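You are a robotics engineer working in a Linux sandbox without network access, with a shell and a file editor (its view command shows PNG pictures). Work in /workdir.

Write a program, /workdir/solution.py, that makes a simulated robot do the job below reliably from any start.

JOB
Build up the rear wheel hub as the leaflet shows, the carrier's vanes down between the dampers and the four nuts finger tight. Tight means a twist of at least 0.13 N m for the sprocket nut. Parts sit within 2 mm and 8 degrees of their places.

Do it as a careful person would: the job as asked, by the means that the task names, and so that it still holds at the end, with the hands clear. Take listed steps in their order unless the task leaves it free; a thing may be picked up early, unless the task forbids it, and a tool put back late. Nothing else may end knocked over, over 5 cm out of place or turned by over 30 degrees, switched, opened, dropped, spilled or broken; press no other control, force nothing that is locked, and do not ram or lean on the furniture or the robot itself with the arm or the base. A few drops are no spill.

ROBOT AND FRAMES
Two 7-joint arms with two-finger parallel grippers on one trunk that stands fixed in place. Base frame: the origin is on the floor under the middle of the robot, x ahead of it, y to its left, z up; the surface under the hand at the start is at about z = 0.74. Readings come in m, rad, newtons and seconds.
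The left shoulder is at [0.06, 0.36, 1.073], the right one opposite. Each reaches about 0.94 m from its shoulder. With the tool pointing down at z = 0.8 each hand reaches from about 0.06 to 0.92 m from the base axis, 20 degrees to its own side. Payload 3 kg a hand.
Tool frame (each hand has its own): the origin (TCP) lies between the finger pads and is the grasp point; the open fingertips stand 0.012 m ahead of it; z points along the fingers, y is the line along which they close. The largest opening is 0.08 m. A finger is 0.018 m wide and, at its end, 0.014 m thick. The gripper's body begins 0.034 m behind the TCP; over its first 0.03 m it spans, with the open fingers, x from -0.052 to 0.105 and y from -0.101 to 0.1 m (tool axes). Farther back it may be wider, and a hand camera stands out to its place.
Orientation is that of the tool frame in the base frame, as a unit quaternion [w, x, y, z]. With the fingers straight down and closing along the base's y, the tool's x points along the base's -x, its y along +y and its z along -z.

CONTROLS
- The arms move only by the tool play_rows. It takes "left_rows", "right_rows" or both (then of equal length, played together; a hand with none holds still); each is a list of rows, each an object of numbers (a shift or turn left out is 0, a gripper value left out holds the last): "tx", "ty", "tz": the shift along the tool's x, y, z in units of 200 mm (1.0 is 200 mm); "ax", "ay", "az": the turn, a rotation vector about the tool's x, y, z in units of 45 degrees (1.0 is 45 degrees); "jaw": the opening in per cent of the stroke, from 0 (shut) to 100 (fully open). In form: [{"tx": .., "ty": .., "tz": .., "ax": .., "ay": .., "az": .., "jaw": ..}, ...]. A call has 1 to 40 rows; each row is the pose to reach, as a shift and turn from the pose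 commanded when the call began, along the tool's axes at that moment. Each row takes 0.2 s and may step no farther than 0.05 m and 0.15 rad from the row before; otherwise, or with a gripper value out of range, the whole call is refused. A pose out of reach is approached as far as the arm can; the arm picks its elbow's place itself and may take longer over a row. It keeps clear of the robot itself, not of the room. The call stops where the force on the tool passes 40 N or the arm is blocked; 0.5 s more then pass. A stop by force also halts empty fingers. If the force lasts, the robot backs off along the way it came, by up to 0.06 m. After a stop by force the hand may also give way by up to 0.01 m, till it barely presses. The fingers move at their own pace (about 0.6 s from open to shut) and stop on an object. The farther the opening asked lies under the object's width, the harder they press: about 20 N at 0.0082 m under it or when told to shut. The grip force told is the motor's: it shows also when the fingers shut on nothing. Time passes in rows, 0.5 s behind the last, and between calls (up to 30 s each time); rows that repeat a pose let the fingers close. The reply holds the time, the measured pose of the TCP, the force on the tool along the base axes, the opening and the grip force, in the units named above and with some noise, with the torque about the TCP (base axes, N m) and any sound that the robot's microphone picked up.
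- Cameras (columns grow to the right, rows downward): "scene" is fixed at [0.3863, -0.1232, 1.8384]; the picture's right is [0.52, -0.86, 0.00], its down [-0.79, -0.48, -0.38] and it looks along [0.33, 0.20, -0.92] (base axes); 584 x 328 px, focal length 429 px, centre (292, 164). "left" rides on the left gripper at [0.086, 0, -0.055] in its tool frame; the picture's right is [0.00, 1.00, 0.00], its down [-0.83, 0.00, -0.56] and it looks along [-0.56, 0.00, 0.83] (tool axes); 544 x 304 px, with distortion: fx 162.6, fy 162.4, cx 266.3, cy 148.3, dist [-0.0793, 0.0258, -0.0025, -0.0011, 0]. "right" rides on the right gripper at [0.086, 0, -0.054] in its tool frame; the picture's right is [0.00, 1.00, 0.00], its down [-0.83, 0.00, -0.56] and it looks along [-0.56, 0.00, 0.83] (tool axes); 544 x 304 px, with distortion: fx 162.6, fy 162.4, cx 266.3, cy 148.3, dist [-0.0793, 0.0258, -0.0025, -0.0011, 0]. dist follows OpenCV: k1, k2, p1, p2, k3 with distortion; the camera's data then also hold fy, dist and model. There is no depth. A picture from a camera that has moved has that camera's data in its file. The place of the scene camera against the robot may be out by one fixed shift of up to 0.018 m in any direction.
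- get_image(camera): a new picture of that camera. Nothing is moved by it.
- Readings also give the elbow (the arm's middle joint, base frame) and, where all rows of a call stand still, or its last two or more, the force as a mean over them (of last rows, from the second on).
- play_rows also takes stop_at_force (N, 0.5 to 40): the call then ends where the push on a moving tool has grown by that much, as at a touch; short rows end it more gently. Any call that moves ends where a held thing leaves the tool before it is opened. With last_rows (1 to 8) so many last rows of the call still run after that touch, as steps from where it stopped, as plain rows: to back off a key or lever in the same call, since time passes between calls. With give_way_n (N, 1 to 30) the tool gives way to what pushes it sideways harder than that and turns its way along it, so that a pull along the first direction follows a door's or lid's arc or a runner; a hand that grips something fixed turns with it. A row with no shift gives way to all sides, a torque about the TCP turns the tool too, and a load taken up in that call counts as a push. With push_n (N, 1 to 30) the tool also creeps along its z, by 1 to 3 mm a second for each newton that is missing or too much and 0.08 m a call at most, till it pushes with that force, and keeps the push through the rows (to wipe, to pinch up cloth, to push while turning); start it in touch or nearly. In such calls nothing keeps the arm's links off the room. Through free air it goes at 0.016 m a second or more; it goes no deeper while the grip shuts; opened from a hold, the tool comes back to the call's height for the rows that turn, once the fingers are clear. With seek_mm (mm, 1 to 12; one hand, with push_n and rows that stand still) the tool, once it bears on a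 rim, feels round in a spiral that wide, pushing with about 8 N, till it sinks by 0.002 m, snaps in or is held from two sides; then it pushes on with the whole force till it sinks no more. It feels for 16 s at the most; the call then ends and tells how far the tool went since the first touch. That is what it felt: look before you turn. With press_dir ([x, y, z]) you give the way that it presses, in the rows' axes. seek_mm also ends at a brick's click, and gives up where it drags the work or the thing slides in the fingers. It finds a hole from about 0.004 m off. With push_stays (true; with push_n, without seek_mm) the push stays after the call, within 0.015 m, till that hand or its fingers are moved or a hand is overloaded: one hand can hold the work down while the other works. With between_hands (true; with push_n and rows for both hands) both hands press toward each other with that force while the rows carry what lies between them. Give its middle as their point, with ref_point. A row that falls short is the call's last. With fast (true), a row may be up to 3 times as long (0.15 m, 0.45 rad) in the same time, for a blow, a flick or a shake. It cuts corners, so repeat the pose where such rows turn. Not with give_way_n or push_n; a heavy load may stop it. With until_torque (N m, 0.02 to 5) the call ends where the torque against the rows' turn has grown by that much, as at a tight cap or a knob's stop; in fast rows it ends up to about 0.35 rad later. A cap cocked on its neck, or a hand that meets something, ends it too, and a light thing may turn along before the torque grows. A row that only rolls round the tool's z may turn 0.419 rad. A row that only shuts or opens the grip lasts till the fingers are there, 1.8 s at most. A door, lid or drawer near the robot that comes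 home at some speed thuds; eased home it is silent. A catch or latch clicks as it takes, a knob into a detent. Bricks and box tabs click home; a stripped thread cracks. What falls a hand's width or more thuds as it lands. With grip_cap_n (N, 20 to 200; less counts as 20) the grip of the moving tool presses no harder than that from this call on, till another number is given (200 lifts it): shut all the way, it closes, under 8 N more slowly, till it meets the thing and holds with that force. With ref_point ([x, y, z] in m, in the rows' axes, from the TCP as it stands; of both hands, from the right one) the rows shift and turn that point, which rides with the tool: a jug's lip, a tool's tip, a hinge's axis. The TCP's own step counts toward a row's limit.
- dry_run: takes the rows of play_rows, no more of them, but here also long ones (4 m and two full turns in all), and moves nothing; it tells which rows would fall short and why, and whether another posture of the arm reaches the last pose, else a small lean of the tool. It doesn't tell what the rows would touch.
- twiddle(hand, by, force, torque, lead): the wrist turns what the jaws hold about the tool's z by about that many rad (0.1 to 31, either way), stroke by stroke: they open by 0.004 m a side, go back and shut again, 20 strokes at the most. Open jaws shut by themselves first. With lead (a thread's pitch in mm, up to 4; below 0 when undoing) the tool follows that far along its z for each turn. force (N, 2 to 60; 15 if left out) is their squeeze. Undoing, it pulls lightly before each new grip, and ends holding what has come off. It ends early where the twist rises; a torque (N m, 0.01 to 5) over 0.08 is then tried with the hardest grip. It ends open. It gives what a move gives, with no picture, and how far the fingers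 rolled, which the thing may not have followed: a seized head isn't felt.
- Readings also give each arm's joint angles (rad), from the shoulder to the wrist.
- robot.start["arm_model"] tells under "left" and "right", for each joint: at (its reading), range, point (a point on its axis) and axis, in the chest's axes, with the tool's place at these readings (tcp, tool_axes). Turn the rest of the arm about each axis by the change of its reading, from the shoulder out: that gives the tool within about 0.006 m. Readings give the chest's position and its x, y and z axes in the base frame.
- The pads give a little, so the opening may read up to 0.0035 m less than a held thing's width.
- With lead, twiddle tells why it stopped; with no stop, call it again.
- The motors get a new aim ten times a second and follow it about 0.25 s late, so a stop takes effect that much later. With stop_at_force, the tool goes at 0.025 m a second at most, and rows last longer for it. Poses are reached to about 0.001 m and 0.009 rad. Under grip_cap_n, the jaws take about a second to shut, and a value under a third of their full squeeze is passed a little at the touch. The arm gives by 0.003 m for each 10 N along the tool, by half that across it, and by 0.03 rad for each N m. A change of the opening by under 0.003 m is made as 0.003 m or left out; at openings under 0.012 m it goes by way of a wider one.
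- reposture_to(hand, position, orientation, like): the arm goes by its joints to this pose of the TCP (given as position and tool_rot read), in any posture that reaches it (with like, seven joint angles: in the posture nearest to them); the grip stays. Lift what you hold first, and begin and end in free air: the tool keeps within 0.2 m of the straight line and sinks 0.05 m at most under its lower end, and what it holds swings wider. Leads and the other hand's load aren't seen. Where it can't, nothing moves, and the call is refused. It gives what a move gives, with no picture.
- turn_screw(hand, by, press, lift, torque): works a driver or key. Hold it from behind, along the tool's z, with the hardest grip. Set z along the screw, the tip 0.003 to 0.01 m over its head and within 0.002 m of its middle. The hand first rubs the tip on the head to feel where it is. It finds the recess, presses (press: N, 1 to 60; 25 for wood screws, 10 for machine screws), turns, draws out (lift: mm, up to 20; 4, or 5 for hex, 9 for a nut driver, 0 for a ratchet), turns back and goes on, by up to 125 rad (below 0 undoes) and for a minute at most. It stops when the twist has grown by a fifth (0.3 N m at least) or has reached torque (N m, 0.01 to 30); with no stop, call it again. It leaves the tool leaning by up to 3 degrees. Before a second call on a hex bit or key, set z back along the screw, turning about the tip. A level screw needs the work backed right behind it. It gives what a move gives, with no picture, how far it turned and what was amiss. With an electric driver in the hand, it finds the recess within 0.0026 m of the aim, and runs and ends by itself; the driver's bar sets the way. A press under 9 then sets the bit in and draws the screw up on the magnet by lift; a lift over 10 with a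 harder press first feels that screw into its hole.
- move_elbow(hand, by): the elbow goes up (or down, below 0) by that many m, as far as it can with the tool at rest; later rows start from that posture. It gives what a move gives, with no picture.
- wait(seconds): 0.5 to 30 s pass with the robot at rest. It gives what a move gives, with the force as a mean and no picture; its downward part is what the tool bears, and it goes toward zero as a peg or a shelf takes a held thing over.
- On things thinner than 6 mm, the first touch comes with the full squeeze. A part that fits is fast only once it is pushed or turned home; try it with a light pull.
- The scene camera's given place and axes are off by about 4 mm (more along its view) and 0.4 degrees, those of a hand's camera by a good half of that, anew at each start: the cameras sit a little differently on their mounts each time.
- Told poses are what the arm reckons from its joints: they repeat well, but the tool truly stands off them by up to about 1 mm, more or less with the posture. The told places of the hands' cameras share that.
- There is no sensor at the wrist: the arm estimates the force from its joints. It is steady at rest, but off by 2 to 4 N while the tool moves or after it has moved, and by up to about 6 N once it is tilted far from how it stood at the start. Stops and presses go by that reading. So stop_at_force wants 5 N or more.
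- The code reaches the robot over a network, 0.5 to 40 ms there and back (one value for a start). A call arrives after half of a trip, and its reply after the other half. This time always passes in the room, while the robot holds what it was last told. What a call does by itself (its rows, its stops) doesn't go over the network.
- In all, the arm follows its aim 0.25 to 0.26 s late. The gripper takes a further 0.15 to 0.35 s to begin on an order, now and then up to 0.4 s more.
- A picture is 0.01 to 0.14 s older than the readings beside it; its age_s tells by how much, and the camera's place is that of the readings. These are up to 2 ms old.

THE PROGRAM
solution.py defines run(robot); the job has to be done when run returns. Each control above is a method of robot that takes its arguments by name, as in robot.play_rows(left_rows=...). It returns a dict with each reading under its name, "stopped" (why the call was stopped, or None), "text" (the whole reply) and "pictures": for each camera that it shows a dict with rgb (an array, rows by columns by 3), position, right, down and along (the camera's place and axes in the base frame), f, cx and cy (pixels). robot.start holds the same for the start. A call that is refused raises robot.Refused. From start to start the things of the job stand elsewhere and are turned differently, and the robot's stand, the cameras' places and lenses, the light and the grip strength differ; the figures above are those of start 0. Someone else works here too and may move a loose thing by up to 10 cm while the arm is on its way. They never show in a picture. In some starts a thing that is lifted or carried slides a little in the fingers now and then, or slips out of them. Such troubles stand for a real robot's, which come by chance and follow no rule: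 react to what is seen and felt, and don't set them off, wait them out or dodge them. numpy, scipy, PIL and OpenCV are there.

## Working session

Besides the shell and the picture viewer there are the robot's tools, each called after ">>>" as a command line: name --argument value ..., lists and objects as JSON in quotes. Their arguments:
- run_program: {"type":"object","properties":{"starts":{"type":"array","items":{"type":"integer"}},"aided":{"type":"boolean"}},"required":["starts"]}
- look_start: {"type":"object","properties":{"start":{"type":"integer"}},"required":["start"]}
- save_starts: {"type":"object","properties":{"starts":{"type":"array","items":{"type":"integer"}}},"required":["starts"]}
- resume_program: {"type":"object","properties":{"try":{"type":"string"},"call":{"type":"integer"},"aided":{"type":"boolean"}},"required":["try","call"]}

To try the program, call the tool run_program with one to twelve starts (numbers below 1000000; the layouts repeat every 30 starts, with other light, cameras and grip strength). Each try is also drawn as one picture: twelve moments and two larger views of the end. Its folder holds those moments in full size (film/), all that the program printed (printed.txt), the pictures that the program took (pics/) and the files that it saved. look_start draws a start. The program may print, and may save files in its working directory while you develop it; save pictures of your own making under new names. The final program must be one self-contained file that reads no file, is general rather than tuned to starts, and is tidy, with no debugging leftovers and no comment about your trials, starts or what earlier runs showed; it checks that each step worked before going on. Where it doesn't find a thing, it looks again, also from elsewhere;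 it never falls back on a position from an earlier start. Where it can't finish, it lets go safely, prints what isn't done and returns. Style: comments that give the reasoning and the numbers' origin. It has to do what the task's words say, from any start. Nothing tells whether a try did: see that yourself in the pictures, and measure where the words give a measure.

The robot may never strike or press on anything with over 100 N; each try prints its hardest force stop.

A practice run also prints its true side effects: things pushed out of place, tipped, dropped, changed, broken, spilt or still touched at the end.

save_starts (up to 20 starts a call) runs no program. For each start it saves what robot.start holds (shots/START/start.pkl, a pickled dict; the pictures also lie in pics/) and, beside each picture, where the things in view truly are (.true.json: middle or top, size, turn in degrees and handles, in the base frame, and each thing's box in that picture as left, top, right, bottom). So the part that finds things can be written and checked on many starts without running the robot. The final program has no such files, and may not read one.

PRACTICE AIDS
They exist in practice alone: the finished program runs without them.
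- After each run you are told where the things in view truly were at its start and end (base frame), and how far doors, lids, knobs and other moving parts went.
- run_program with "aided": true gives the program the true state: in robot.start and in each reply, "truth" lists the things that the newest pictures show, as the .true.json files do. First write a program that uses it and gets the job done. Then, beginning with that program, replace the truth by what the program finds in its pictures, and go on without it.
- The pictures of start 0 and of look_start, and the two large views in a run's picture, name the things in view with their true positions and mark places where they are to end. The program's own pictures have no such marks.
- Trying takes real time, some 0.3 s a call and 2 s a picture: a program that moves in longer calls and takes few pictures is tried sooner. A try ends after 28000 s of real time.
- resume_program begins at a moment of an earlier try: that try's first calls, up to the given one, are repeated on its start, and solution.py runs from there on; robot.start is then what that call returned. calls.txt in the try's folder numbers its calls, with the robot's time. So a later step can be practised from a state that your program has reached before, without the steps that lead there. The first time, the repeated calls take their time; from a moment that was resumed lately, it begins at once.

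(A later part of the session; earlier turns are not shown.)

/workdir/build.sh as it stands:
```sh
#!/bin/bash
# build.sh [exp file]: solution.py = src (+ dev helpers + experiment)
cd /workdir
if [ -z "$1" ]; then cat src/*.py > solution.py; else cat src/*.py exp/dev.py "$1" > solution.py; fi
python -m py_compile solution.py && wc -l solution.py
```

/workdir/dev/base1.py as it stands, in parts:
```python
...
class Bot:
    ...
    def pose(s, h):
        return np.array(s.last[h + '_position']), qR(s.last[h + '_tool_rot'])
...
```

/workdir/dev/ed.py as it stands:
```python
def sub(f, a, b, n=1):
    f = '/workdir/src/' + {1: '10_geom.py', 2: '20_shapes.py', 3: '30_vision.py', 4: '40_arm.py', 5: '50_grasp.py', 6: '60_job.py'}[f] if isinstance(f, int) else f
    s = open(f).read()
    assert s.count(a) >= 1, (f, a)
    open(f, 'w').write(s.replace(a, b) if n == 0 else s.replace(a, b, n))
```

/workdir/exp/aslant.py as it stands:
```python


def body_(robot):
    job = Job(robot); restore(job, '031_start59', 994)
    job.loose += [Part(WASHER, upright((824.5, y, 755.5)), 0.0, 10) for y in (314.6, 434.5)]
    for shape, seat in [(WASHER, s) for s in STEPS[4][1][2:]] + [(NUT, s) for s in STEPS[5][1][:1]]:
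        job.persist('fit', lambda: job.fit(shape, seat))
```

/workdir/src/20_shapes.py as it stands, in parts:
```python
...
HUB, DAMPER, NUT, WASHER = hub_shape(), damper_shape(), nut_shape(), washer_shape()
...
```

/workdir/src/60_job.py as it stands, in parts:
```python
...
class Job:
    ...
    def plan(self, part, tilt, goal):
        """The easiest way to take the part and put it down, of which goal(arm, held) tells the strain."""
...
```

```bash
cd /workdir/runs/035_start59 && grep -n -E '>>>|== fit|lower ->|feel ->|washer (examine|see_load)' trace.txt | cut -c1-170 | head -150
```

```text
1:== fit washer [-54.   0.  26.] call 996 real 1 loose hub0 bea0 dam0 car0 spr0 was2 nut4 col1
4:   fit#0 washer examine [0] [828.27 373.37 755.14] yaw 0.01 lean [ 0.03 -0.  ] q 0.48
5:   fit#1 washer examine [0] [827.06 374.62 746.89] yaw 0.01 lean [ 0.01 -0.01] q 0.44
6:   fit#2 washer examine [0] [828.99 374.38 743.09] yaw 0.01 lean [-0.01 -0.  ] q 0.48
14:>>> Trying again to fit: the washer is not where it was
17:== fit washer [-54.   0.  26.] call 1003 real 7 loose hub0 bea0 dam0 car0 spr0 was2 nut4 col1
20:   fit#12 washer examine [2] [823.66 255.35 755.73] yaw 0.01 lean [-0.02 -0.  ] q 0.33
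21:   fit#13 washer examine [2] [829.07 250.09 746.98] yaw 0.01 lean [ 0. -0.] q 0.33
22:   fit#14 washer examine [2] [831.17 249.74 742.96] yaw 0.01 lean [ 0. -0.] q 0.35
29:>>> Trying again to fit: the washer is not where it was
32:== fit washer [-54.   0.  26.] call 1010 real 12 loose hub0 bea0 dam0 car0 spr0 was1 nut4 col1
46:   fit#42 washer examine [6] [825.15 253.04 755.85] yaw -0.00 lean [-0.02 -0.01] q 0.48
47:   fit#43 washer examine [6] [828.13 257.79 746.88] yaw -0.00 lean [-0.  0.] q 0.42
48:   fit#44 washer examine [6] [829.09 259.12 743.09] yaw -0.00 lean [-0.02 -0.01] q 0.42
51:   fit#45 washer examine [6, 7] [827.3  251.75 755.48] yaw -0.00 lean [-0.02  0.02] q 0.19
52:   fit#46 washer examine [6, 7] [828.55 257.24 746.21] yaw -0.00 lean [0.02 0.  ] q 0.35
53:   fit#47 washer examine [6, 7] [829.33 258.64 743.15] yaw -0.00 lean [-0.01  0.  ] q 0.31
59:>>> Trying again to fit: the washer is not where it was
62:== fit washer [-54.   0.  26.] call 1023 real 23 loose hub0 bea0 dam0 car0 spr0 was1 nut4 col1
77:   fit#75 washer examine [11] [827.09 373.72 755.52] yaw 0.00 lean [ 0.02 -0.02] q 0.67
78:   fit#76 washer examine [11] [829.25 376.45 747.21] yaw 0.00 lean [-0.   -0.02] q 0.65
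79:   fit#77 washer examine [11] [829.83 377.69 743.81] yaw 0.00 lean [-0.01 -0.03] q 0.60
82:   fit#78 washer examine [11, 12] [827.36 372.27 755.59] yaw 0.00 lean [-0.01 -0.05] q 0.52
83:   fit#79 washer examine [11, 12] [829.3  375.96 747.82] yaw 0.00 lean [ 0.01 -0.01] q 0.39
84:   fit#80 washer examine [11, 12] [829.87 378.07 743.63] yaw 0.00 lean [-0.02 -0.04] q 0.44
86:   lower -> 0.11
88:>>> Trying again to fit: the grip on the washer is 14.0 wide
91:== fit washer [-54.   0.  26.] call 1035 real 33 loose hub0 bea0 dam0 car0 spr0 was2 nut4 col1
99:   fit#90 washer examine [14] [813.98 338.97 755.64] yaw 0.01 lean [-0.  0.] q 0.98
100:   fit#91 washer examine [14] [818.11 340.65 747.32] yaw 0.01 lean [-0.01 -0.01] q 0.81
101:   fit#92 washer examine [14] [819.46 341.28 744.05] yaw 0.01 lean [-0.06 -0.02] q 0.69
104:   fit#93 washer examine [14, 15] [814.33 339.15 754.58] yaw 0.01 lean [-0.07 -0.01] q 0.61
105:   fit#94 washer examine [14, 15] [818.17 340.72 747.06] yaw 0.01 lean [-0.06 -0.04] q 0.77
106:   fit#95 washer examine [14, 15] [819.62 341.61 742.39] yaw 0.01 lean [-0.05 -0.  ] q 0.53
109:   lower -> 13.44
110:>>> Trying again to fit: the fingers met something by the washer
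113:== fit washer [-54.   0.  26.] call 1045 real 42 loose hub0 bea0 dam0 car0 spr0 was3 nut4 col1
116:   fit#96 washer examine [16] [817.68 343.56 752.84] yaw 0.01 lean [ 0.02 -0.1 ] q 0.60
117:   fit#97 washer examine [16] [818.1  341.22 747.14] yaw 0.01 lean [0. 0.] q 1.00
118:   fit#98 washer examine [16] [818.26 340.33 744.97] yaw 0.01 lean [-0.01  0.07] q 1.00
121:   fit#99 washer examine [16, 17] [817.9  342.08 748.95] yaw 0.00 lean [ 0.02 -0.05] q 1.00
122:   fit#100 washer examine [16, 17] [818.01 341.58 748.15] yaw 0.01 lean [0.01 0.01] q 1.00
123:   fit#101 washer examine [16, 17] [818.07 341.34 747.75] yaw 0.01 lean [-0.    0.03] q 1.00
125:   lower -> 0.25
128:   fit#102 washer see_load [18] [0.36 0.03 0.26] yaw 75.00 lean [-0.11 -0.05] q 1.00
133:   fit#103 washer see_load [19] [ 0.   -0.   -0.05] yaw 75.00 lean [-0.03  0.46] q 0.65
137:   fit#105 washer see_load [20] [ 0.   -0.   -0.06] yaw 75.00 lean [-0.02 -0.13] q 0.75
141:   lower -> 0.40
143:   lower -> -0.20
149:   lower -> 12.30
150:   feel -> 0.30
151:== fit washer [ -0. -54.  26.] call 1066 real 65 loose hub0 bea0 dam0 car0 spr0 was2 nut4 col1
170:   fit#128 washer examine [24] [826.76 372.84 755.14] yaw -0.00 lean [-0.01  0.02] q 0.42
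171:   fit#129 washer examine [24] [827.2  375.46 746.91] yaw 0.00 lean [ 0.01 -0.  ] q 0.50
172:   fit#130 washer examine [24] [832.72 378.49 742.91] yaw 0.00 lean [0. 0.] q 0.40
175:   fit#131 washer examine [24, 25] [827.31 370.07 754.37] yaw 0.01 lean [0.03 0.03] q 0.19
176:   fit#132 washer examine [24, 25] [828.8  378.19 746.37] yaw 0.00 lean [0.01 0.03] q 0.31
177:   fit#133 washer examine [24, 25] [827.56 377.14 743.28] yaw 0.00 lean [-0.    0.01] q 0.33
183:>>> Trying again to fit: the washer is not where it was
186:== fit washer [ -0. -54.  26.] call 1082 real 80 loose hub0 bea0 dam0 car0 spr0 was2 nut4 col1
214:   fit#183 washer examine [33] [832.92 253.2  755.44] yaw -0.00 lean [-0.   -0.01] q 0.23
215:   fit#184 washer examine [33] [834.29 249.46 746.85] yaw -0.00 lean [ 0.01 -0.01] q 0.33
216:   fit#185 washer examine [33] [835.13 248.01 743.2 ] yaw -0.00 lean [-0.    0.01] q 0.33
221:>>> Trying again to fit: the washer is not where it was
224:== fit washer [ -0. -54.  26.] call 1101 real 99 loose hub0 bea0 dam0 car0 spr0 was1 nut4 col1
264:   fit#248 washer examine [43] [858.08 207.26 755.47] yaw 0.01 lean [ 0.01 -0.01] q 0.19
265:   fit#249 washer examine [43] [866.68 206.3  746.96] yaw 0.01 lean [ 0.   -0.01] q 0.17
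266:   fit#250 washer examine [43] [870.31 205.14 742.88] yaw 0.01 lean [ 0.01 -0.  ] q 0.21
273:>>> Trying again to fit: the washer is not where it was
276:== fit washer [ -0. -54.  26.] call 1126 real 126 loose hub0 bea0 dam0 car0 spr0 was3 nut4 col1
301:   fit#293 washer examine [50] [ 823.86 -111.36  754.98] yaw 0.01 lean [ 0.04 -0.01] q 0.48
302:   fit#294 washer examine [50] [ 828.73 -114.89  746.97] yaw 0.00 lean [-0.02  0.01] q 0.38
303:   fit#295 washer examine [50] [ 831.85 -116.19  742.86] yaw 0.01 lean [-0.01 -0.  ] q 0.31
308:>>> Trying again to fit: the washer is not where it was
311:== fit washer [ -0. -54.  26.] call 1144 real 143 loose hub0 bea0 dam0 car0 spr0 was2 nut4 col1
340:   fit#352 washer examine [59] [826.85 254.4  755.68] yaw 0.00 lean [-0.01 -0.01] q 0.27
341:   fit#353 washer examine [59] [831.29 254.11 746.88] yaw 0.00 lean [ 0. -0.] q 0.44
342:   fit#354 washer examine [59] [830.34 255.23 742.86] yaw -0.00 lean [0.01 0.  ] q 0.23
345:   fit#355 washer examine [59, 60] [824.72 249.98 754.75] yaw -0.00 lean [0.01 0.01] q 0.31
346:   fit#356 washer examine [59, 60] [829.05 256.38 746.59] yaw 0.00 lean [ 0.03 -0.02] q 0.26
347:   fit#357 washer examine [59, 60] [833.35 254.57 742.15] yaw 0.00 lean [ 0.02 -0.  ] q 0.32
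353:>>> Trying again to fit: the washer is not where it was
356:== fit washer [ -0. -54.  26.] call 1168 real 167 loose hub0 bea0 dam0 car0 spr0 was2 nut4 col1
396:   fit#428 washer examine [71] [858.57 207.75 755.52] yaw 0.00 lean [-0.02 -0.  ] q 0.27
397:   fit#429 washer examine [71] [866.1  209.69 746.8 ] yaw 0.00 lean [ 0.01 -0.01] q 0.21
398:   fit#430 washer examine [71] [868.67 210.65 742.84] yaw 0.00 lean [ 0.01 -0.01] q 0.27
404:>>> Trying again to fit: the washer is not where it was
407:== fit washer [ -0. -54.  26.] call 1195 real 197 loose hub0 bea0 dam0 car0 spr0 was3 nut4 col1
446:   fit#487 washer examine [80] [678.85 -67.38 755.24] yaw 0.00 lean [0.   0.01] q 0.21
447:   fit#488 washer examine [80] [682.12 -65.18 746.83] yaw 0.00 lean [0. 0.] q 0.12
448:   fit#489 washer examine [80] [681.61 -62.87 743.01] yaw 0.00 lean [ 0. -0.] q 0.15
454:>>> Trying again to fit: the washer is not where it was
457:== fit washer [ -0. -54.  26.] call 1217 real 220 loose hub0 bea0 dam0 car0 spr0 was4 nut4 col1
481:   fit#532 washer examine [87] [858.65 208.37 755.6 ] yaw 0.00 lean [-0.  0.] q 0.15
482:   fit#533 washer examine [87] [865.87 205.43 746.68] yaw 0.01 lean [ 0.03 -0.03] q 0.19
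483:   fit#534 washer examine [87] [867.67 202.92 742.8 ] yaw 0.00 lean [ 0.01 -0.02] q 0.23
490:>>> Trying again to fit: the washer is not where it was
493:== fit washer [ -0. -54.  26.] call 1235 real 239 loose hub0 bea0 dam0 car0 spr0 was3 nut4 col1
534:   fit#605 washer examine [98] [858.58 209.76 755.35] yaw 0.01 lean [ 0.01 -0.03] q 0.15
535:   fit#606 washer examine [98] [860.48 205.55 747.03] yaw 0.00 lean [ 0.01 -0.01] q 0.27
536:   fit#607 washer examine [98] [862.09 198.97 743.11] yaw -0.00 lean [-0.01  0.01] q 0.23
542:>>> Trying again to fit: the washer is not where it was
545:== fit washer [ -0. -54.  26.] call 1262 real 268 loose hub0 bea0 dam0 car0 spr0 was3 nut4 col1
584:   fit#671 washer examine [108] [ 823.14 -107.51  755.05] yaw 0.00 lean [0.02 0.02] q 0.38
585:   fit#672 washer examine [108] [ 827.65 -103.38  747.2 ] yaw 0.00 lean [-0.03 -0.02] q 0.35
586:   fit#673 washer examine [108] [ 830.64 -101.38  742.96] yaw 0.00 lean [-0.01 -0.01] q 0.31
591:>>> Trying again to fit: the washer is not where it was
594:== fit washer [ -0. -54.  26.] call 1286 real 292 loose hub0 bea0 dam0 car0 spr0 was3 nut4 col1
635:   fit#744 washer examine [119] [830.16 372.64 755.48] yaw 0.00 lean [-0.   -0.01] q 0.29
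636:   fit#745 washer examine [119] [832.51 369.57 746.74] yaw 0.00 lean [ 0.01 -0.01] q 0.40
637:   fit#746 washer examine [119] [833.82 368.43 742.95] yaw -0.00 lean [-0.  0.] q 0.44
640:   fit#747 washer examine [119, 120] [827.73 373.47 754.85] yaw -0.00 lean [-0.01 -0.  ] q 0.24
641:   fit#748 washer examine [119, 120] [828.86 370.57 747.06] yaw -0.01 lean [-0.    0.02] q 0.16
642:   fit#749 washer examine [119, 120] [832.91 367.46 742.46] yaw -0.00 lean [0.01 0.01] q 0.35
650:>>> Trying again to fit: the washer is not where it was
653:== fit washer [ -0. -54.  26.] call 1316 real 323 loose hub0 bea0 dam0 car0 spr0 was3 nut4 col1
688:   fit#813 washer examine [130] [688.78 -68.47 755.3 ] yaw 0.00 lean [0.01 0.  ] q 0.13
689:   fit#814 washer examine [130] [675.89 -64.2  746.72] yaw 0.00 lean [0.   0.01] q 0.13
690:   fit#815 washer examine [130] [687.86 -59.99 742.76] yaw 0.00 lean [0.01 0.01] q 0.08
696:>>> Trying again to fit: the washer is not where it was
699:== fit washer [ -0. -54.  26.] call 1340 real 349 loose hub0 bea0 dam0 car0 spr0 was3 nut4 col1
741:   fit#893 washer examine [142] [ 822.4  -106.69  755.08] yaw 0.01 lean [0.02 0.02] q 0.38
742:   fit#894 washer examine [142] [ 826.94 -101.48  746.6 ] yaw 0.01 lean [0.01 0.02] q 0.17
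743:   fit#895 washer examine [142] [828.39 -98.77 742.6 ] yaw 0.01 lean [0.01 0.01] q 0.29
748:>>> Trying again to fit: the washer is not where it was
751:== fit washer [ -0. -54.  26.] call 1369 real 380 loose hub0 bea0 dam0 car0 spr0 was3 nut4 col1
798:   fit#980 washer examine [155] [859.24 208.56 755.32] yaw 0.00 lean [-0.  0.] q 0.19
799:   fit#981 washer examine [155] [867.78 209.75 746.74] yaw 0.00 lean [ 0.02 -0.01] q 0.19
800:   fit#982 washer examine [155] [871.   210.14 742.83] yaw 0.00 lean [ 0.01 -0.01] q 0.23
808:>>> Trying again to fit: the washer is not where it was
811:== fit washer [ -0. -54.  26.] call 1401 real 420 loose hub0 bea0 dam0 car0 spr0 was2 nut4 col1
861:   fit#1067 washer examine [168] [830.4  253.65 756.04] yaw -0.01 lean [-0.02  0.02] q 0.38
862:   fit#1068 washer examine [168] [833.68 249.29 747.05] yaw -0.00 lean [ 0.01 -0.  ] q 0.35
863:   fit#1069 washer examine [168] [833.77 252.18 742.68] yaw -0.00 lean [-0.   -0.01] q 0.33
866:   fit#1070 washer examine [168, 169] [830.23 253.59 756.05] yaw -0.01 lean [-0.03  0.05] q 0.27
867:   fit#1071 washer examine [168, 169] [831.57 249.19 746.44] yaw -0.01 lean [ 0.   -0.02] q 0.26
868:   fit#1072 washer examine [168, 169] [829.58 248.17 741.89] yaw -0.01 lean [-0.01  0.  ] q 0.28
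874:>>> Trying again to fit: the washer is not where it was
877:== fit washer [ -0. -54.  26.] call 1434 real 461 loose hub0 bea0 dam0 car0 spr0 was3 nut4 col1
925:   fit#1171 washer examine [184] [ 823.9  -108.78  754.94] yaw -0.00 lean [0.04 0.03] q 0.40
926:   fit#1172 washer examine [184] [ 829.54 -107.83  747.35] yaw 0.00 lean [-0.05 -0.02] q 0.38
927:   fit#1173 washer examine [184] [ 830.82 -112.23  743.01] yaw 0.00 lean [-0.02 -0.01] q 0.44
930:   fit#1174 washer examine [184, 185] [ 823.78 -112.02  755.08] yaw 0.01 lean [0.05 0.01] q 0.39
931:   fit#1175 washer examine [184, 185] [ 829.56 -109.5   747.9 ] yaw 0.00 lean [0.   0.01] q 0.24
932:   fit#1176 washer examine [184, 185] [ 830.62 -112.16  743.34] yaw 0.00 lean [-0.  0.] q 0.26
937:>>> Trying again to fit: the washer is not where it was
940:== fit washer [ -0. -54.  26.] call 1470 real 505 loose hub0 bea0 dam0 car0 spr0 was4 nut4 col1
996:   fit#1275 washer examine [200] [859.79 207.98 755.58] yaw 0.00 lean [-0.01 -0.  ] q 0.33
997:   fit#1276 washer examine [200] [866.62 211.54 746.94] yaw 0.00 lean [-0.   -0.01] q 0.17
998:   fit#1277 washer examine [200] [868.36 212.8  742.97] yaw 0.00 lean [-0.01 -0.  ] q 0.23
```

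```bash
cd /workdir/runs/035_start59 && n=$(grep -n 'is not in its seat' trace.txt | cut -d: -f1) && sed -n "$((n-48)),$((n+2))p" trace.txt | cut -c1-220
```

```text
   fit#1377 washer find [215] [768.22 315.34 745.45] yaw -0.00 lean [0.01 0.01] q 0.52
   fit#1380 washer find [215] [832.04 252.74 747.01] yaw -0.00 lean [-0.01  0.01] q 0.42
   fit#1381 washer find [215] [831.05 435.05 746.69] yaw -0.00 lean [0.01 0.01] q 0.48
  l c1537 t2122.4 n6 [789.7 269.8 902. ] y50.2 err [-0.3 -0.2  0. ] F [ 1.3  1.9 -1.3] op 80.0/0   
 look 216 look_from call 1538
   fit#1382 washer find [216] [767.87 255.1  745.98] yaw 0.00 lean [0.   0.01] q 0.71
   fit#1386 washer find [216] [768.24 434.95 746.54] yaw -0.00 lean [ 0.   -0.01] q 0.42
   fit#1388 washer find [216] [833.29 252.31 746.71] yaw -0.00 lean [ 0.01 -0.01] q 0.44
  l c1539 t2127.0 n16 [842.7 249.9 823.2] y-30.0 err [-0.4  0.4 -0.1] F [-0.3 -0.7 -0.6] op 80.0/0   
 look 217 take call 1540
   fit#1389 washer examine [217] [827.6  257.77 755.64] yaw 0.00 lean [-0.02 -0.  ] q 0.50
   fit#1390 washer examine [217] [831.84 254.38 747.21] yaw 0.01 lean [-0.02 -0.01] q 0.38
   fit#1391 washer examine [217] [833.39 252.92 743.25] yaw 0.01 lean [-0.02 -0.01] q 0.33
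  l c1541 t2128.4 n4 [827.4 257.7 787.4] y-30.1 err [-0.2 -0.1 -0.2] F [-0.6  1.  -0.2] op 27.3/0   
 look 218 take call 1542
   fit#1392 washer examine [217, 218] [827.69 257.28 754.08] yaw -0.00 lean [ 0.01 -0.02] q 0.34
   fit#1393 washer examine [217, 218] [833.69 253.18 746.82] yaw 0.01 lean [ 0.01 -0.01] q 0.38
   fit#1394 washer examine [217, 218] [835.23 252.06 744.26] yaw 0.01 lean [-0.03  0.01] q 0.35
  l c1543 t2131.6 n13 [833.8 252.6 756.4] y-30.1 err [ 0.1 -0.6  2.6] F [-1.9  0.1  3.9] op 26.9/0 {'stop_at_force': 7}  
   lower -> 2.58
  l c1544 t2132.6 n2 [833.8 252.6 756.4] y-30.1 err [ 0.1 -0.4  1.3] F [-2.   0.   3.8] op 26.9/0   
  l c1545 t2133.7 n1 [834.2 252.6 756.4] y-30.1 err [ 0.5 -0.4  1.3] F [-1.6  1.   3.5] op 20.3/33   
 look 219 take call 1546
   fit#1395 washer see_load [219] [ 0.01 -0.35 -0.  ] yaw 30.00 lean [ 0.   -0.02] q 0.13
  l c1547 t2134.8 n3 [833.5 253.3 779.6] y-30.1 err [-0.2  0.3 -0.5] F [ 0.7  1.2 -2. ] op 20.3/33   
  l c1548 t2136.4 n5 [833.8 253.7 926.6] y-30.1 err [ 0.1  0.7 -0.9] F [ 0.1  1.7 -1.2] op 20.3/33   
  l c1549 t2139.5 n13 [647.5   1.1 927.3] y-25.5 err [-0.3  0.3 -0.2] F [ 0.   0.9 -0.2] op 20.3/34   
 look 220 sight call 1550
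   fit#1396 washer see_load [220] [-0.    0.    2.35] yaw 30.00 lean [-0.01 -0.04] q 0.24
   fit#1397 sprocket see_hub [220] [643.16  54.94 830.09] yaw 4.43 lean [-0.15 -0.12] q 0.92
  l c1551 t2140.9 n3 [647.8   1.3 865.8] y-25.5 err [-0.3  0.6  0. ] F [-0.4  1.3 -2.1] op 20.3/33   
 look 221 sight call 1552
   fit#1398 washer see_load [221] [0.   0.   2.56] yaw 30.00 lean [ 0.01 -0.02] q 0.37
   fit#1399 sprocket see_hub [221] [643.    55.02 830.2 ] yaw 4.51 lean [-0.39 -0.15] q 0.86
  l c1553 t2142.1 n2 [6.485e+02 6.000e-01 8.606e+02] y-25.5 err [ 0.4 -0.2 -0.2] F [-0.1  0.6 -0.1] op 20.3/33   
  l c1554 t2142.8 n1 [647.6   1.3 860.5] y-25.5 err [-0.2  0.3 -0.4] F [-0.2  0.7 -0.4] op 20.3/33   
  l c1555 t2143.5 n1 [6.481e+02 7.000e-01 8.612e+02] y-25.5 err [-0.2  0.2  0. ] F [-0.9  0.2 -1.1] op 20.3/33   
  l c1556 t2145.4 n7 [6.483e+02 8.000e-01 8.500e+02] y-25.5 err [ 0.2 -0.   0.2] F [0.5 0.  0.6] op 20.3/34 {'stop_at_force': 7}  
   lower -> 0.22
  l c1557 t2146.3 n2 [648.3   1.  848.6] y-25.5 err [0.2 0.2 0. ] F [0.8 0.5 0.3] op 20.3/33 {'stop_at_force': 7}  
   lower -> 0.02
  l c1558 t2147.4 n1 [648.3   1.  848.6] y-25.5 err [0.2 0.1 0. ] F [0.6 0.4 0.3] op 31.6/0   
  l c1559 t2148.1 n1 [647.    1.1 856.9] y-25.5 err [-0.4 -0.  -0.3] F [-0.6  0.8 -1.8] op 31.6/0   
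  l c1560 t2149.8 n4 [647.    1.  857.2] y-25.5 err [-0.4 -0.1 -0. ] F [-0.3  0.3 -2. ] op 14.4/0   
  l c1561 t2152.5 n14 [6.468e+02 8.000e-01 8.422e+02] y-25.5 err [-0.6 -0.3  9. ] F [-0.1  0.9  1.4] op 14.4/0 {'stop_at_force': 7} stopped in row 11 (left hand): the force on the tool changed by as much as was asked; th
  l c1562 t2153.8 n6 [647.    1.  842.2] y-25.5 err [-0.4 -0.1  9. ] F [-0.5  1.1  1.1] op 14.4/1 {'stop_at_force': 7} stopped in row 4 (left hand): the force on the tool changed by as much as was asked; the commanded po
   lower -> 9.00
   feel -> -3.00
>>> Trying again to fit: the washer is not in its seat
  l c1563 t2154.8 n1 [646.9   1.  842.2] y-25.5 err [-0.1  0.   0.5] F [-1.   0.8  0.9] op 24.6/0   
  l c1564 t2155.9 n3 [647.3   1.1 903.2] y-25.5 err [0.3 0.1 0.7] F [-1.2  0.  -1.7] op 24.6/0   
```

```bash
cd /workdir/dev && python - <<'EOF'
from ed import sub
sub(6, '''        if shape is WASHER and not seen and plan.part.pose[2, 3] > self.arm.table + 9:
''', '''        if shape is WASHER and not seen and not plan.part.laid:
''')
sub(6, '''    blocked: tuple = ()     # the hand's yaws at which it wasn't seen well, or the fingers met something
''', '''    blocked: tuple = ()     # the hand's yaws at which it wasn't seen well, or the fingers met something
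    laid: bool = False      # whether the hand has put it there
''')
sub(6, '''        part.pose, part.blocked, self.load = pose, (), None
''', '''        part.pose, part.blocked, part.laid, self.load = pose, (), True, None
''')
EOF
cd /workdir && ./build.sh exp/aslant.py
```

```text
1458 solution.py
```

>>> resume_program --try "031_start59" --call 994

```text
start 59: the program ran to its end; ended at 2588 s after 865 calls; force stops 1, the hardest at 40 N; side effects: none; picture: runs/036_start59/film.png
truly, at the start (base frame, m): rear wheel hub middle [0.836, 0.055, 0.803], turned -86.0 degrees; wheel bearing middle [0.622, -0.268, 0.751], turned 10.0 degrees; rubber damper middle [0.633, 0.458, 0.756], turned -122.0 degrees; rubber damper middle [0.627, 0.379, 0.756], turned -6.0 degrees; rubber damper middle [0.627, 0.311, 0.756], turned 7.0 degrees; rubber damper middle [0.627, 0.243, 0.756], turned -2.0 degrees; rubber damper middle [0.695, 0.447, 0.756], turned 0.0 degrees; rubber damper middle [0.686, 0.395, 0.756], turned 85.0 degrees; rubber damper middle [0.695, 0.311, 0.756], turned 7.0 degrees; rubber damper middle [0.695, 0.243, 0.756], turned -2.0 degrees; sprocket carrier middle [0.656, -0.136, 0.767], turned -90.0 degrees; gold sprocket middle [0.786, -0.267, 0.767], turned -90.0 degrees; steel washer middle [0.825, 0.435, 0.753], turned -90.0 degrees; steel washer middle [0.825, 0.375, 0.753], turned -90.0 degrees; steel washer middle [0.825, 0.315, 0.753], turned -90.0 degrees; steel washer middle [0.825, 0.255, 0.753], turned -90.0 degrees
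truly, at the end (base frame, m): rear wheel hub middle [0.643, 0.055, 0.803], turned -86.0 degrees; rubber damper middle [0.623, 0.095, 0.804], turned 117.0 degrees; rubber damper middle [0.601, 0.068, 0.804], turned 161.0 degrees; sprocket carrier middle [0.643, 0.055, 0.823], turned -86.0 degrees; gold sprocket middle [0.644, 0.055, 0.827], turned -86.0 degrees; steel washer middle [0.639, 0.109, 0.831], turned -115.0 degrees; steel washer middle [0.59, 0.05, 0.831], turned 131.0 degrees; steel washer middle [0.835, 0.251, 0.752], turned -88.0 degrees; blue axle collar middle [0.818, -0.11, 0.751], turned -90.0 degrees; sprocket nut middle [0.768, 0.434, 0.749], turned -91.0 degrees; sprocket nut middle [0.767, 0.374, 0.749], turned -91.0 degrees; sprocket nut middle [0.766, 0.314, 0.749], turned -91.0 degrees; sprocket nut middle [0.766, 0.254, 0.749], turned -91.0 degrees; green damper tray middle [0.729, 0.344, 0.747], turned -91.0 degrees; beige sprocket tray middle [0.73, -0.21, 0.755], turned -90.0 degrees
Trying again to fit: the washer is not where it was
Trying again to fit: the washer is not where it was
Trying again to fit: the washer is not where it was
Trying again to fit: the grip on the washer is 14.4 wide
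Trying again to fit: the washer is not where it was
Trying again to fit: the washer is not where it was
Trying again to fit: the fingers met something by the washer
Trying again to fit: the washer is not where it was
Trying again to fit: the washer is not where it was
Trying again to fit: the washer is not where it was
Trying again to fit: the washer is not where it was
Trying again to fit: the washer is not where it was
Trying again to fit: the washer is not where it was
Trying again to fit: the washer is not where it was
Trying again to fit: the washer is not where it was
Trying again to fit: the washer is not where it was
Trying again to fit: the washer is not where it was
Trying again to fit: the washer is not where it was
Trying again to fit: the washer is not where it was
Trying again to fit: the washer is not where it was
Trying again to fit: the washer is not where it was
Trying again to fit: the washer is not where it was
Trying again to fit: the washer is not where it was
Trying again to fit: the washer is not where it was
Trying again to fit: the grip on the washer is 25.0 wide
Trying again to fit: the washer is not where it was
Trying again to fit: the washer is not where it was
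Trying again to fit: the washer is not where it was
Traceback (most recent call last):
  File "solution.py", line 1446, in run
    globals().get('body_', _run)(robot)
    ~~~~~~~~~~~~~~~~~~~~~~~~~~~~^^^^^^^
  File "solution.py", line 1458, in body_
    job.persist('fit', lambda: job.fit(shape, seat))
    ~~~~~~~~~~~^^^^^^^^^^^^^^^^^^^^^^^^^^^^^^^^^^^^^
  File "solution.py", line 1346, in persist
    raise Stuck(f'could not {what}')
<run_path>.Stuck: could not fit

real 1003 s, sim 2588 s, 1859 calls, 351 looks
```

```bash
cd /workdir && ./build.sh exp/none.py
```

```text
1452 solution.py
```

>>> run_program --starts '[61,62,67,69,70,71,72,73]'

```text
start 61: the program ran to its end; ended at 1486 s after 970 calls; force stops 0; side effects: none; picture: runs/037_start61/film.png
truly, at the start (base frame, m): rear wheel hub middle [0.839, 0.009, 0.803], turned -88.0 degrees; wheel bearing middle [0.632, -0.295, 0.751], turned 71.0 degrees; rubber damper middle [0.627, 0.397, 0.756], turned 0.0 degrees; rubber damper middle [0.614, 0.334, 0.756], turned -38.0 degrees; rubber damper middle [0.627, 0.261, 0.756], turned 7.0 degrees; rubber damper middle [0.627, 0.193, 0.756], turned -2.0 degrees; rubber damper middle [0.695, 0.397, 0.756], turned 0.0 degrees; rubber damper middle [0.695, 0.329, 0.756], turned -6.0 degrees; rubber damper middle [0.695, 0.261, 0.756], turned 7.0 degrees; rubber damper middle [0.701, 0.181, 0.756], turned 117.0 degrees; sprocket carrier middle [0.656, -0.186, 0.767], turned -90.0 degrees; gold sprocket middle [0.786, -0.317, 0.767], turned -90.0 degrees; steel washer middle [0.825, 0.385, 0.753], turned -90.0 degrees; steel washer middle [0.825, 0.325, 0.753], turned -90.0 degrees; steel washer middle [0.825, 0.265, 0.753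], turned -90.0 degrees; steel washer middle [0.825, 0.205, 0.753], turned -90.0 degrees
truly, at the end (base frame, m): rear wheel hub middle [0.643, 0.012, 0.803], turned -88.0 degrees; rubber damper middle [0.628, -0.03, 0.804], turned -111.0 degrees; rubber damper middle [0.603, -0.006, 0.804], turned -156.0 degrees; rubber damper middle [0.626, 0.052, 0.804], turned 114.0 degrees; rubber damper middle [0.661, -0.029, 0.804], turned -66.0 degrees; sprocket carrier middle [0.643, 0.011, 0.823], turned -89.0 degrees; gold sprocket middle [0.644, 0.011, 0.827], turned -90.0 degrees; steel washer middle [0.697, 0.012, 0.831], turned -120.0 degrees; steel washer middle [0.644, -0.042, 0.831], turned -121.0 degrees; steel washer middle [0.59, 0.011, 0.831], turned -105.0 degrees; blue axle collar middle [0.771, -0.17, 0.756], turned 37.0 degrees; sprocket nut middle [0.697, 0.012, 0.838], turned -111.0 degrees; sprocket nut middle [0.643, 0.065, 0.838], turned -81.0 degrees; sprocket nut middle [0.644, -0.043, 0.838], turned -21.0 degrees; sprocket nut middle [0.589, 0.011, 0.838], turned -112.0 degrees; green damper tray middle [0.725, 0.295, 0.747], turned -90.0 degrees
Trying again to fit a damper: the damper is not where it was
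Trying again to fit a sprocket: the hub is not under the sprocket
Trying again to fit a collar: stopped in row 5 (right hand): the held thing left the tool; the commanded pose is now the measured one
Stopped: no collar is to be found
Not fitted: 1 x collar
real 1680 s, sim 1486 s, 970 calls, 170 looks

start 62: the program ran to its end; ended at 404 s after 187 calls; force stops 0; side effects: none; picture: runs/037_start62/film.png
truly, at the start (base frame, m): rear wheel hub middle [0.829, 0.024, 0.803], turned -86.0 degrees; wheel bearing middle [0.672, -0.346, 0.751], turned 165.0 degrees; rubber damper middle [0.63, 0.402, 0.756], turned -3.0 degrees; rubber damper middle [0.635, 0.327, 0.756], turned -141.0 degrees; rubber damper middle [0.624, 0.266, 0.756], turned 4.0 degrees; rubber damper middle [0.621, 0.198, 0.756], turned -5.0 degrees; rubber damper middle [0.698, 0.399, 0.756], turned -3.0 degrees; rubber damper middle [0.695, 0.331, 0.756], turned -9.0 degrees; rubber damper middle [0.692, 0.263, 0.756], turned 4.0 degrees; rubber damper middle [0.689, 0.195, 0.756], turned -5.0 degrees; sprocket carrier middle [0.656, -0.186, 0.767], turned -90.0 degrees; gold sprocket middle [0.786, -0.317, 0.767], turned -90.0 degrees; steel washer middle [0.827, 0.381, 0.753], turned -93.0 degrees; steel washer middle [0.825, 0.321, 0.753], turned -93.0 degrees; steel washer middle [0.822, 0.261, 0.753], turned -93.0 degrees; steel washer middle [0.819, 0.201, 0.753], turned -93.0 degrees
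truly, at the end (base frame, m): rear wheel hub middle [0.642, 0.028, 0.803], turned -85.0 degrees; wheel bearing middle [0.643, 0.031, 0.867], turned 161.0 degrees; rubber damper middle [0.63, 0.402, 0.756], turned -3.0 degrees; rubber damper middle [0.635, 0.327, 0.756], turned -141.0 degrees; rubber damper middle [0.624, 0.266, 0.756], turned 4.0 degrees; rubber damper middle [0.621, 0.198, 0.756], turned -5.0 degrees; rubber damper middle [0.698, 0.399, 0.756], turned -3.0 degrees; rubber damper middle [0.695, 0.331, 0.756], turned -9.0 degrees; rubber damper middle [0.692, 0.263, 0.756], turned 4.0 degrees; rubber damper middle [0.689, 0.195, 0.756], turned -5.0 degrees; sprocket carrier middle [0.656, -0.186, 0.767], turned -90.0 degrees; gold sprocket middle [0.786, -0.317, 0.767], turned -90.0 degrees; steel washer middle [0.827, 0.381, 0.753], turned -93.0 degrees; steel washer middle [0.825, 0.321, 0.753], turned -93.0 degrees; steel washer middle [0.822, 0.261, 0.753], turned -93.0 degrees; steel washer middle [0.819, 0.201, 0.753], turned -93.0 degrees
Trying again to fit a bearing: stopped in row 5 (right hand): the held thing left the tool; the commanded pose is now the measured one
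Trying again to fit a bearing: stopped in row 14 (right hand): the held thing left the tool; the commanded pose is now the measured one
Stopped: no bearing is to be found
Not fitted: 1 x bearing, 8 x damper, 1 x carrier, 1 x sprocket, 4 x washer, 4 x nut, 1 x collar
real 392 s, sim 404 s, 187 calls, 63 looks

start 67: the program ran to its end; ended at 1284 s after 826 calls; force stops 0; side effects: none; picture: runs/037_start67/film.png
truly, at the start (base frame, m): rear wheel hub middle [0.842, -0.056, 0.803], turned -85.0 degrees; wheel bearing middle [0.657, -0.385, 0.751], turned 124.0 degrees; rubber damper middle [0.627, 0.347, 0.756], turned 0.0 degrees; rubber damper middle [0.627, 0.279, 0.756], turned -6.0 degrees; rubber damper middle [0.627, 0.211, 0.756], turned 7.0 degrees; rubber damper middle [0.627, 0.143, 0.756], turned -2.0 degrees; rubber damper middle [0.693, 0.365, 0.756], turned -138.0 degrees; rubber damper middle [0.679, 0.293, 0.756], turned -21.0 degrees; rubber damper middle [0.695, 0.211, 0.756], turned 7.0 degrees; rubber damper middle [0.69, 0.128, 0.756], turned -65.0 degrees; sprocket carrier middle [0.656, -0.236, 0.767], turned -90.0 degrees; gold sprocket middle [0.786, -0.367, 0.767], turned -90.0 degrees; steel washer middle [0.825, 0.335, 0.753], turned -90.0 degrees; steel washer middle [0.825, 0.275, 0.753], turned -90.0 degrees; steel washer middle [0.825, 0.215, 0.753], turned -90.0 degrees; steel washer middle [0.825, 0.155, 0.753], turned -90.0 degrees
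truly, at the end (base frame, m): rear wheel hub middle [0.644, -0.061, 0.803], turned -86.0 degrees; rubber damper middle [0.604, -0.08, 0.804], turned -153.0 degrees; rubber damper middle [0.63, -0.103, 0.804], turned -108.0 degrees; rubber damper middle [0.663, -0.101, 0.804], turned -64.0 degrees; sprocket carrier middle [0.644, -0.061, 0.823], turned -87.0 degrees; gold sprocket middle [0.644, -0.061, 0.827], turned 3.0 degrees; steel washer middle [0.698, -0.059, 0.831], turned -100.0 degrees; steel washer middle [0.641, -0.007, 0.831], turned -118.0 degrees; steel washer middle [0.59, -0.064, 0.831], turned -116.0 degrees; steel washer middle [0.646, -0.114, 0.831], turned -110.0 degrees; blue axle collar middle [0.644, -0.061, 0.851], turned -82.0 degrees; sprocket nut middle [0.59, -0.064, 0.838], turned 17.0 degrees; sprocket nut middle [0.698, -0.058, 0.838], turned -107.0 degrees; sprocket nut middle [0.641, -0.007, 0.838], turned -75.0 degrees; sprocket nut middle [0.646, -0.115, 0.838], turned -76.0 degrees; beige sprocket tray middle [0.73, -0.31, 0.755], turned -90.0 degrees
The hub is built up and the nuts are tight.
real 1475 s, sim 1284 s, 826 calls, 119 looks

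start 69: the program ran to its end; ended at 2315 s after 1193 calls; force stops 21, the hardest at 44 N; side effects: none; picture: runs/037_start69/film.png
truly, at the start (base frame, m): rear wheel hub middle [0.829, -0.113, 0.803], turned -90.0 degrees; wheel bearing middle [0.64, -0.49, 0.751], turned -90.0 degrees; rubber damper middle [0.627, 0.247, 0.756], turned 0.0 degrees; rubber damper middle [0.627, 0.179, 0.756], turned -6.0 degrees; rubber damper middle [0.627, 0.111, 0.756], turned 7.0 degrees; rubber damper middle [0.64, 0.027, 0.756], turned 148.0 degrees; rubber damper middle [0.681, 0.241, 0.756], turned 71.0 degrees; rubber damper middle [0.695, 0.179, 0.756], turned -6.0 degrees; rubber damper middle [0.695, 0.111, 0.756], turned 7.0 degrees; rubber damper middle [0.695, 0.043, 0.756], turned -2.0 degrees; sprocket carrier middle [0.656, -0.336, 0.767], turned -90.0 degrees; gold sprocket middle [0.786, -0.467, 0.767], turned -90.0 degrees; steel washer middle [0.825, 0.235, 0.753], turned -90.0 degrees; steel washer middle [0.825, 0.175, 0.753], turned -90.0 degrees; steel washer middle [0.825, 0.115, 0.753], turned -90.0 degrees; steel washer middle [0.825, 0.055, 0.753], turned -90.0 degrees
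truly, at the end (base frame, m): rear wheel hub middle [0.639, -0.109, 0.803], turned -91.0 degrees; wheel bearing middle [0.639, -0.109, 0.807], turned -31.0 degrees; rubber damper middle [0.604, 0.242, 0.756], turned 10.0 degrees; rubber damper middle [0.66, -0.149, 0.815], turned 43.0 degrees; rubber damper middle [0.656, -0.068, 0.804], turned 67.0 degrees; rubber damper middle [0.68, -0.093, 0.804], turned 22.0 degrees; rubber damper middle [0.678, 0.221, 0.756], turned 80.0 degrees; rubber damper middle [0.681, 0.174, 0.756], turned -2.0 degrees; rubber damper middle [0.677, 0.103, 0.756], turned 12.0 degrees; rubber damper middle [0.68, -0.126, 0.804], turned -22.0 degrees; sprocket carrier middle [0.656, -0.336, 0.767], turned -90.0 degrees; gold sprocket middle [0.786, -0.467, 0.767], turned -90.0 degrees; steel washer middle [0.826, 0.235, 0.753], turned -90.0 degrees; steel washer middle [0.825, 0.175, 0.753], turned -90.0 degrees; steel washer middle [0.825, 0.115, 0.753], turned -90.0 degrees; steel washer middle [0.825, 0.055, 0.753], turned -90.0 degrees
Trying again to fit a damper: stopped in row 4 (left hand): the held thing left the tool; the commanded pose is now the measured one
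Trying again to fit a damper: the damper does not go in
Trying again to fit a damper: the damper does not go in
Trying again to fit a damper: the damper does not go in
Trying again to fit a damper: the damper does not go in
Trying again to fit a damper: the damper does not go in
Trying again to fit a damper: the damper does not go in
Trying again to fit a damper: the damper does not go in
Trying again to fit a damper: the damper does not go in
Trying again to fit a damper: the damper does not go in
Trying again to fit a damper: the damper does not go in
Trying again to fit a damper: the damper does not go in
Trying again to fit a damper: the damper does not go in
Trying again to fit a damper: the damper does not go in
Trying again to fit a damper: the damper does not go in
Trying again to fit a damper: stopped in row 2 (left hand): the force on the tool passed its limit at 42 N (the readings are from after the stop); the commanded pose is now the measured one
Trying again to fit a damper: the damper does not go in
Trying again to fit a damper: the damper does not go in
Trying again to fit a damper: the damper does not go in
Trying again to fit a damper: stopped in row 2 (left hand): the force on the tool passed its limit at 42 N (the readings are from after the stop); the commanded pose is now the measured one
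Trying again to fit a damper: the damper does not go in
Trying again to fit a damper: the damper does not go in
Stopped: could not fit a damper
Not fitted: 5 x damper, 1 x carrier, 1 x sprocket, 4 x washer, 4 x nut, 1 x collar
real 2257 s, sim 2315 s, 1193 calls, 242 looks

start 70: the program ran to its end; ended at 1343 s after 895 calls; force stops 2, the hardest at 40 N; side effects: none; picture: runs/037_start70/film.png
truly, at the start (base frame, m): rear wheel hub middle [0.83, -0.03, 0.803], turned -84.0 degrees; wheel bearing middle [0.672, -0.369, 0.751], turned -138.0 degrees; rubber damper middle [0.648, 0.365, 0.756], turned -87.0 degrees; rubber damper middle [0.627, 0.279, 0.756], turned -6.0 degrees; rubber damper middle [0.627, 0.211, 0.756], turned 7.0 degrees; rubber damper middle [0.627, 0.143, 0.756], turned -2.0 degrees; rubber damper middle [0.695, 0.347, 0.756], turned 0.0 degrees; rubber damper middle [0.695, 0.279, 0.756], turned -6.0 degrees; rubber damper middle [0.695, 0.211, 0.756], turned 7.0 degrees; rubber damper middle [0.71, 0.129, 0.756], turned 134.0 degrees; sprocket carrier middle [0.656, -0.236, 0.767], turned -90.0 degrees; gold sprocket middle [0.786, -0.367, 0.767], turned -90.0 degrees; steel washer middle [0.825, 0.335, 0.753], turned -90.0 degrees; steel washer middle [0.825, 0.275, 0.753], turned -90.0 degrees; steel washer middle [0.825, 0.215, 0.753], turned -90.0 degrees; steel washer middle [0.825, 0.155, 0.753], turned -90.0 degrees
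truly, at the end (base frame, m): rear wheel hub middle [0.639, -0.035, 0.803], turned -85.0 degrees; rubber damper middle [0.626, -0.078, 0.804], turned -108.0 degrees; rubber damper middle [0.659, -0.075, 0.804], turned -63.0 degrees; rubber damper middle [0.6, -0.055, 0.804], turned -153.0 degrees; sprocket carrier middle [0.639, -0.035, 0.823], turned -84.0 degrees; gold sprocket middle [0.64, -0.034, 0.827], turned 6.0 degrees; steel washer middle [0.693, -0.029, 0.831], turned -114.0 degrees; steel washer middle [0.633, 0.019, 0.831], turned -112.0 degrees; steel washer middle [0.586, -0.04, 0.831], turned -104.0 degrees; steel washer middle [0.645, -0.088, 0.831], turned -113.0 degrees; blue axle collar middle [0.639, -0.035, 0.851], turned -69.0 degrees; sprocket nut middle [0.693, -0.029, 0.838], turned -113.0 degrees; sprocket nut middle [0.633, 0.019, 0.838], turned -82.0 degrees; sprocket nut middle [0.585, -0.041, 0.838], turned -110.0 degrees; sprocket nut middle [0.645, -0.089, 0.838], turned -141.0 degrees; beige sprocket tray middle [0.73, -0.31, 0.755], turned -90.0 degrees
Trying again to bring the hub within reach: stopped in row 30 (right hand): the force on the tool passed its limit at 40 N (the readings are from after the stop); the commanded pose is now the measured one
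Trying again to fit a damper: the damper does not go in
Trying again to fit a damper: the grip on the damper is 0.0 wide
Trying again to fit a damper: the damper is not where it was
The hub is built up and the nuts are tight.
real 1616 s, sim 1343 s, 895 calls, 137 looks

start 71: the program ran to its end; ended at 1268 s after 844 calls; force stops 0; side effects: none; picture: runs/037_start71/film.png
truly, at the start (base frame, m): rear wheel hub middle [0.83, -0.048, 0.803], turned -88.0 degrees; wheel bearing middle [0.65, -0.36, 0.751], turned 57.0 degrees; rubber damper middle [0.658, 0.371, 0.756], turned -124.0 degrees; rubber damper middle [0.656, 0.292, 0.756], turned -35.0 degrees; rubber damper middle [0.652, 0.228, 0.756], turned -7.0 degrees; rubber damper middle [0.644, 0.14, 0.756], turned 84.0 degrees; rubber damper middle [0.712, 0.349, 0.756], turned -2.0 degrees; rubber damper middle [0.709, 0.281, 0.756], turned -8.0 degrees; rubber damper middle [0.707, 0.213, 0.756], turned 5.0 degrees; rubber damper middle [0.705, 0.145, 0.756], turned -4.0 degrees; sprocket carrier middle [0.656, -0.236, 0.767], turned -90.0 degrees; gold sprocket middle [0.786, -0.367, 0.767], turned -90.0 degrees; steel washer middle [0.841, 0.332, 0.753], turned -92.0 degrees; steel washer middle [0.839, 0.272, 0.753], turned -92.0 degrees; steel washer middle [0.837, 0.213, 0.753], turned -92.0 degrees; steel washer middle [0.835, 0.153, 0.753], turned -92.0 degrees
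truly, at the end (base frame, m): rear wheel hub middle [0.642, -0.05, 0.803], turned -89.0 degrees; rubber damper middle [0.627, -0.091, 0.804], turned -111.0 degrees; rubber damper middle [0.601, -0.067, 0.804], turned -156.0 degrees; rubber damper middle [0.66, -0.091, 0.804], turned -66.0 degrees; sprocket carrier middle [0.642, -0.05, 0.823], turned -90.0 degrees; gold sprocket middle [0.642, -0.05, 0.827], turned 0.0 degrees; steel washer middle [0.696, -0.049, 0.831], turned -122.0 degrees; steel washer middle [0.642, 0.004, 0.831], turned -121.0 degrees; steel washer middle [0.589, -0.05, 0.831], turned -121.0 degrees; steel washer middle [0.642, -0.103, 0.831], turned -121.0 degrees; blue axle collar middle [0.642, -0.049, 0.851], turned -83.0 degrees; sprocket nut middle [0.696, -0.05, 0.838], turned -108.0 degrees; sprocket nut middle [0.642, 0.004, 0.838], turned -78.0 degrees; sprocket nut middle [0.588, -0.05, 0.838], turned -107.0 degrees; sprocket nut middle [0.642, -0.104, 0.838], turned -79.0 degrees; beige sprocket tray middle [0.73, -0.31, 0.755], turned -90.0 degrees
The hub is built up and the nuts are tight.
real 1532 s, sim 1268 s, 844 calls, 121 looks

start 72: the program ran to its end; ended at 1340 s after 858 calls; force stops 0; side effects: none; picture: runs/037_start72/film.png
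truly, at the start (base frame, m): rear wheel hub middle [0.829, -0.054, 0.803], turned -85.0 degrees; wheel bearing middle [0.649, -0.418, 0.751], turned -132.0 degrees; rubber damper middle [0.622, 0.364, 0.756], turned 173.0 degrees; rubber damper middle [0.627, 0.279, 0.756], turned -6.0 degrees; rubber damper middle [0.639, 0.204, 0.756], turned -159.0 degrees; rubber damper middle [0.627, 0.143, 0.756], turned -2.0 degrees; rubber damper middle [0.712, 0.361, 0.756], turned 26.0 degrees; rubber damper middle [0.695, 0.279, 0.756], turned -6.0 degrees; rubber damper middle [0.695, 0.211, 0.756], turned 7.0 degrees; rubber damper middle [0.695, 0.143, 0.756], turned -2.0 degrees; sprocket carrier middle [0.656, -0.236, 0.767], turned -90.0 degrees; gold sprocket middle [0.786, -0.367, 0.767], turned -90.0 degrees; steel washer middle [0.825, 0.335, 0.753], turned -90.0 degrees; steel washer middle [0.825, 0.275, 0.753], turned -90.0 degrees; steel washer middle [0.825, 0.215, 0.753], turned -90.0 degrees; steel washer middle [0.825, 0.155, 0.753], turned -90.0 degrees
truly, at the end (base frame, m): rear wheel hub middle [0.641, -0.059, 0.803], turned -86.0 degrees; rubber damper middle [0.661, -0.099, 0.804], turned -63.0 degrees; rubber damper middle [0.628, -0.101, 0.804], turned -108.0 degrees; rubber damper middle [0.601, -0.079, 0.804], turned -153.0 degrees; sprocket carrier middle [0.641, -0.059, 0.823], turned -87.0 degrees; gold sprocket middle [0.642, -0.059, 0.827], turned 3.0 degrees; steel washer middle [0.695, -0.056, 0.831], turned -133.0 degrees; steel washer middle [0.639, -0.005, 0.831], turned -118.0 degrees; steel washer middle [0.588, -0.061, 0.831], turned -109.0 degrees; steel washer middle [0.644, -0.112, 0.831], turned -111.0 degrees; blue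 axle collar middle [0.641, -0.059, 0.851], turned -88.0 degrees; sprocket nut middle [0.695, -0.056, 0.838], turned -113.0 degrees; sprocket nut middle [0.638, -0.005, 0.838], turned -83.0 degrees; sprocket nut middle [0.587, -0.062, 0.838], turned -112.0 degrees; sprocket nut middle [0.644, -0.113, 0.838], turned -83.0 degrees; beige sprocket tray middle [0.73, -0.31, 0.755], turned -90.0 degrees
Trying again to fit a damper: the damper is not where it was
The hub is built up and the nuts are tight.
real 1603 s, sim 1340 s, 858 calls, 127 looks

start 73: the program ran to its end; ended at 1281 s after 699 calls; force stops 0; side effects: none; picture: runs/037_start73/film.png
truly, at the start (base frame, m): rear wheel hub middle [0.829, -0.093, 0.803], turned -92.0 degrees; wheel bearing middle [0.655, -0.4, 0.751], turned 97.0 degrees; rubber damper middle [0.651, 0.295, 0.756], turned 1.0 degrees; rubber damper middle [0.652, 0.227, 0.756], turned -5.0 degrees; rubber damper middle [0.652, 0.159, 0.756], turned 8.0 degrees; rubber damper middle [0.653, 0.091, 0.756], turned -1.0 degrees; rubber damper middle [0.719, 0.296, 0.756], turned 1.0 degrees; rubber damper middle [0.72, 0.228, 0.756], turned -5.0 degrees; rubber damper middle [0.72, 0.16, 0.756], turned 8.0 degrees; rubber damper middle [0.719, 0.077, 0.756], turned -60.0 degrees; sprocket carrier middle [0.656, -0.286, 0.767], turned -90.0 degrees; gold sprocket middle [0.786, -0.417, 0.767], turned -90.0 degrees; steel washer middle [0.849, 0.285, 0.753], turned -89.0 degrees; steel washer middle [0.85, 0.225, 0.753], turned -89.0 degrees; steel washer middle [0.85, 0.165, 0.753], turned -89.0 degrees; steel washer middle [0.851, 0.105, 0.753], turned -89.0 degrees
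truly, at the end (base frame, m): rear wheel hub middle [0.64, -0.093, 0.803], turned -93.0 degrees; wheel bearing middle [0.639, -0.093, 0.807], turned 170.0 degrees; rubber damper middle [0.624, -0.052, 0.804], turned 110.0 degrees; rubber damper middle [0.655, -0.134, 0.804], turned -70.0 degrees; rubber damper middle [0.658, -0.053, 0.804], turned 65.0 degrees; rubber damper middle [0.681, -0.078, 0.804], turned 20.0 degrees; rubber damper middle [0.599, -0.075, 0.804], turned 155.0 degrees; rubber damper middle [0.621, -0.132, 0.804], turned -115.0 degrees; rubber damper middle [0.577, 0.065, 0.753], turned -66.0 degrees; rubber damper middle [0.68, -0.111, 0.804], turned -25.0 degrees; sprocket carrier middle [0.656, -0.286, 0.767], turned -90.0 degrees; gold sprocket middle [0.786, -0.417, 0.767], turned -90.0 degrees; steel washer middle [0.849, 0.285, 0.753], turned -89.0 degrees; steel washer middle [0.85, 0.225, 0.753], turned -89.0 degrees; steel washer middle [0.85, 0.165, 0.753], turned -89.0 degrees; steel washer middle [0.851, 0.105, 0.753], turned -89.0 degrees
Trying again to fit a damper: stopped in row 6 (left hand): the held thing left the tool; the commanded pose is now the measured one
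Trying again to fit a damper: the damper is out of reach
Trying again to fit a damper: the damper is out of reach
Trying again to fit a damper: the damper is out of reach
Trying again to fit a damper: the damper is out of reach
Trying again to fit a damper: the damper is out of reach
Trying again to fit a damper: the damper is out of reach
Stopped: no damper is to be found
Not fitted: 1 x damper, 1 x carrier, 1 x sprocket, 4 x washer, 4 x nut, 1 x collar
real 1251 s, sim 1281 s, 699 calls, 259 looks
```

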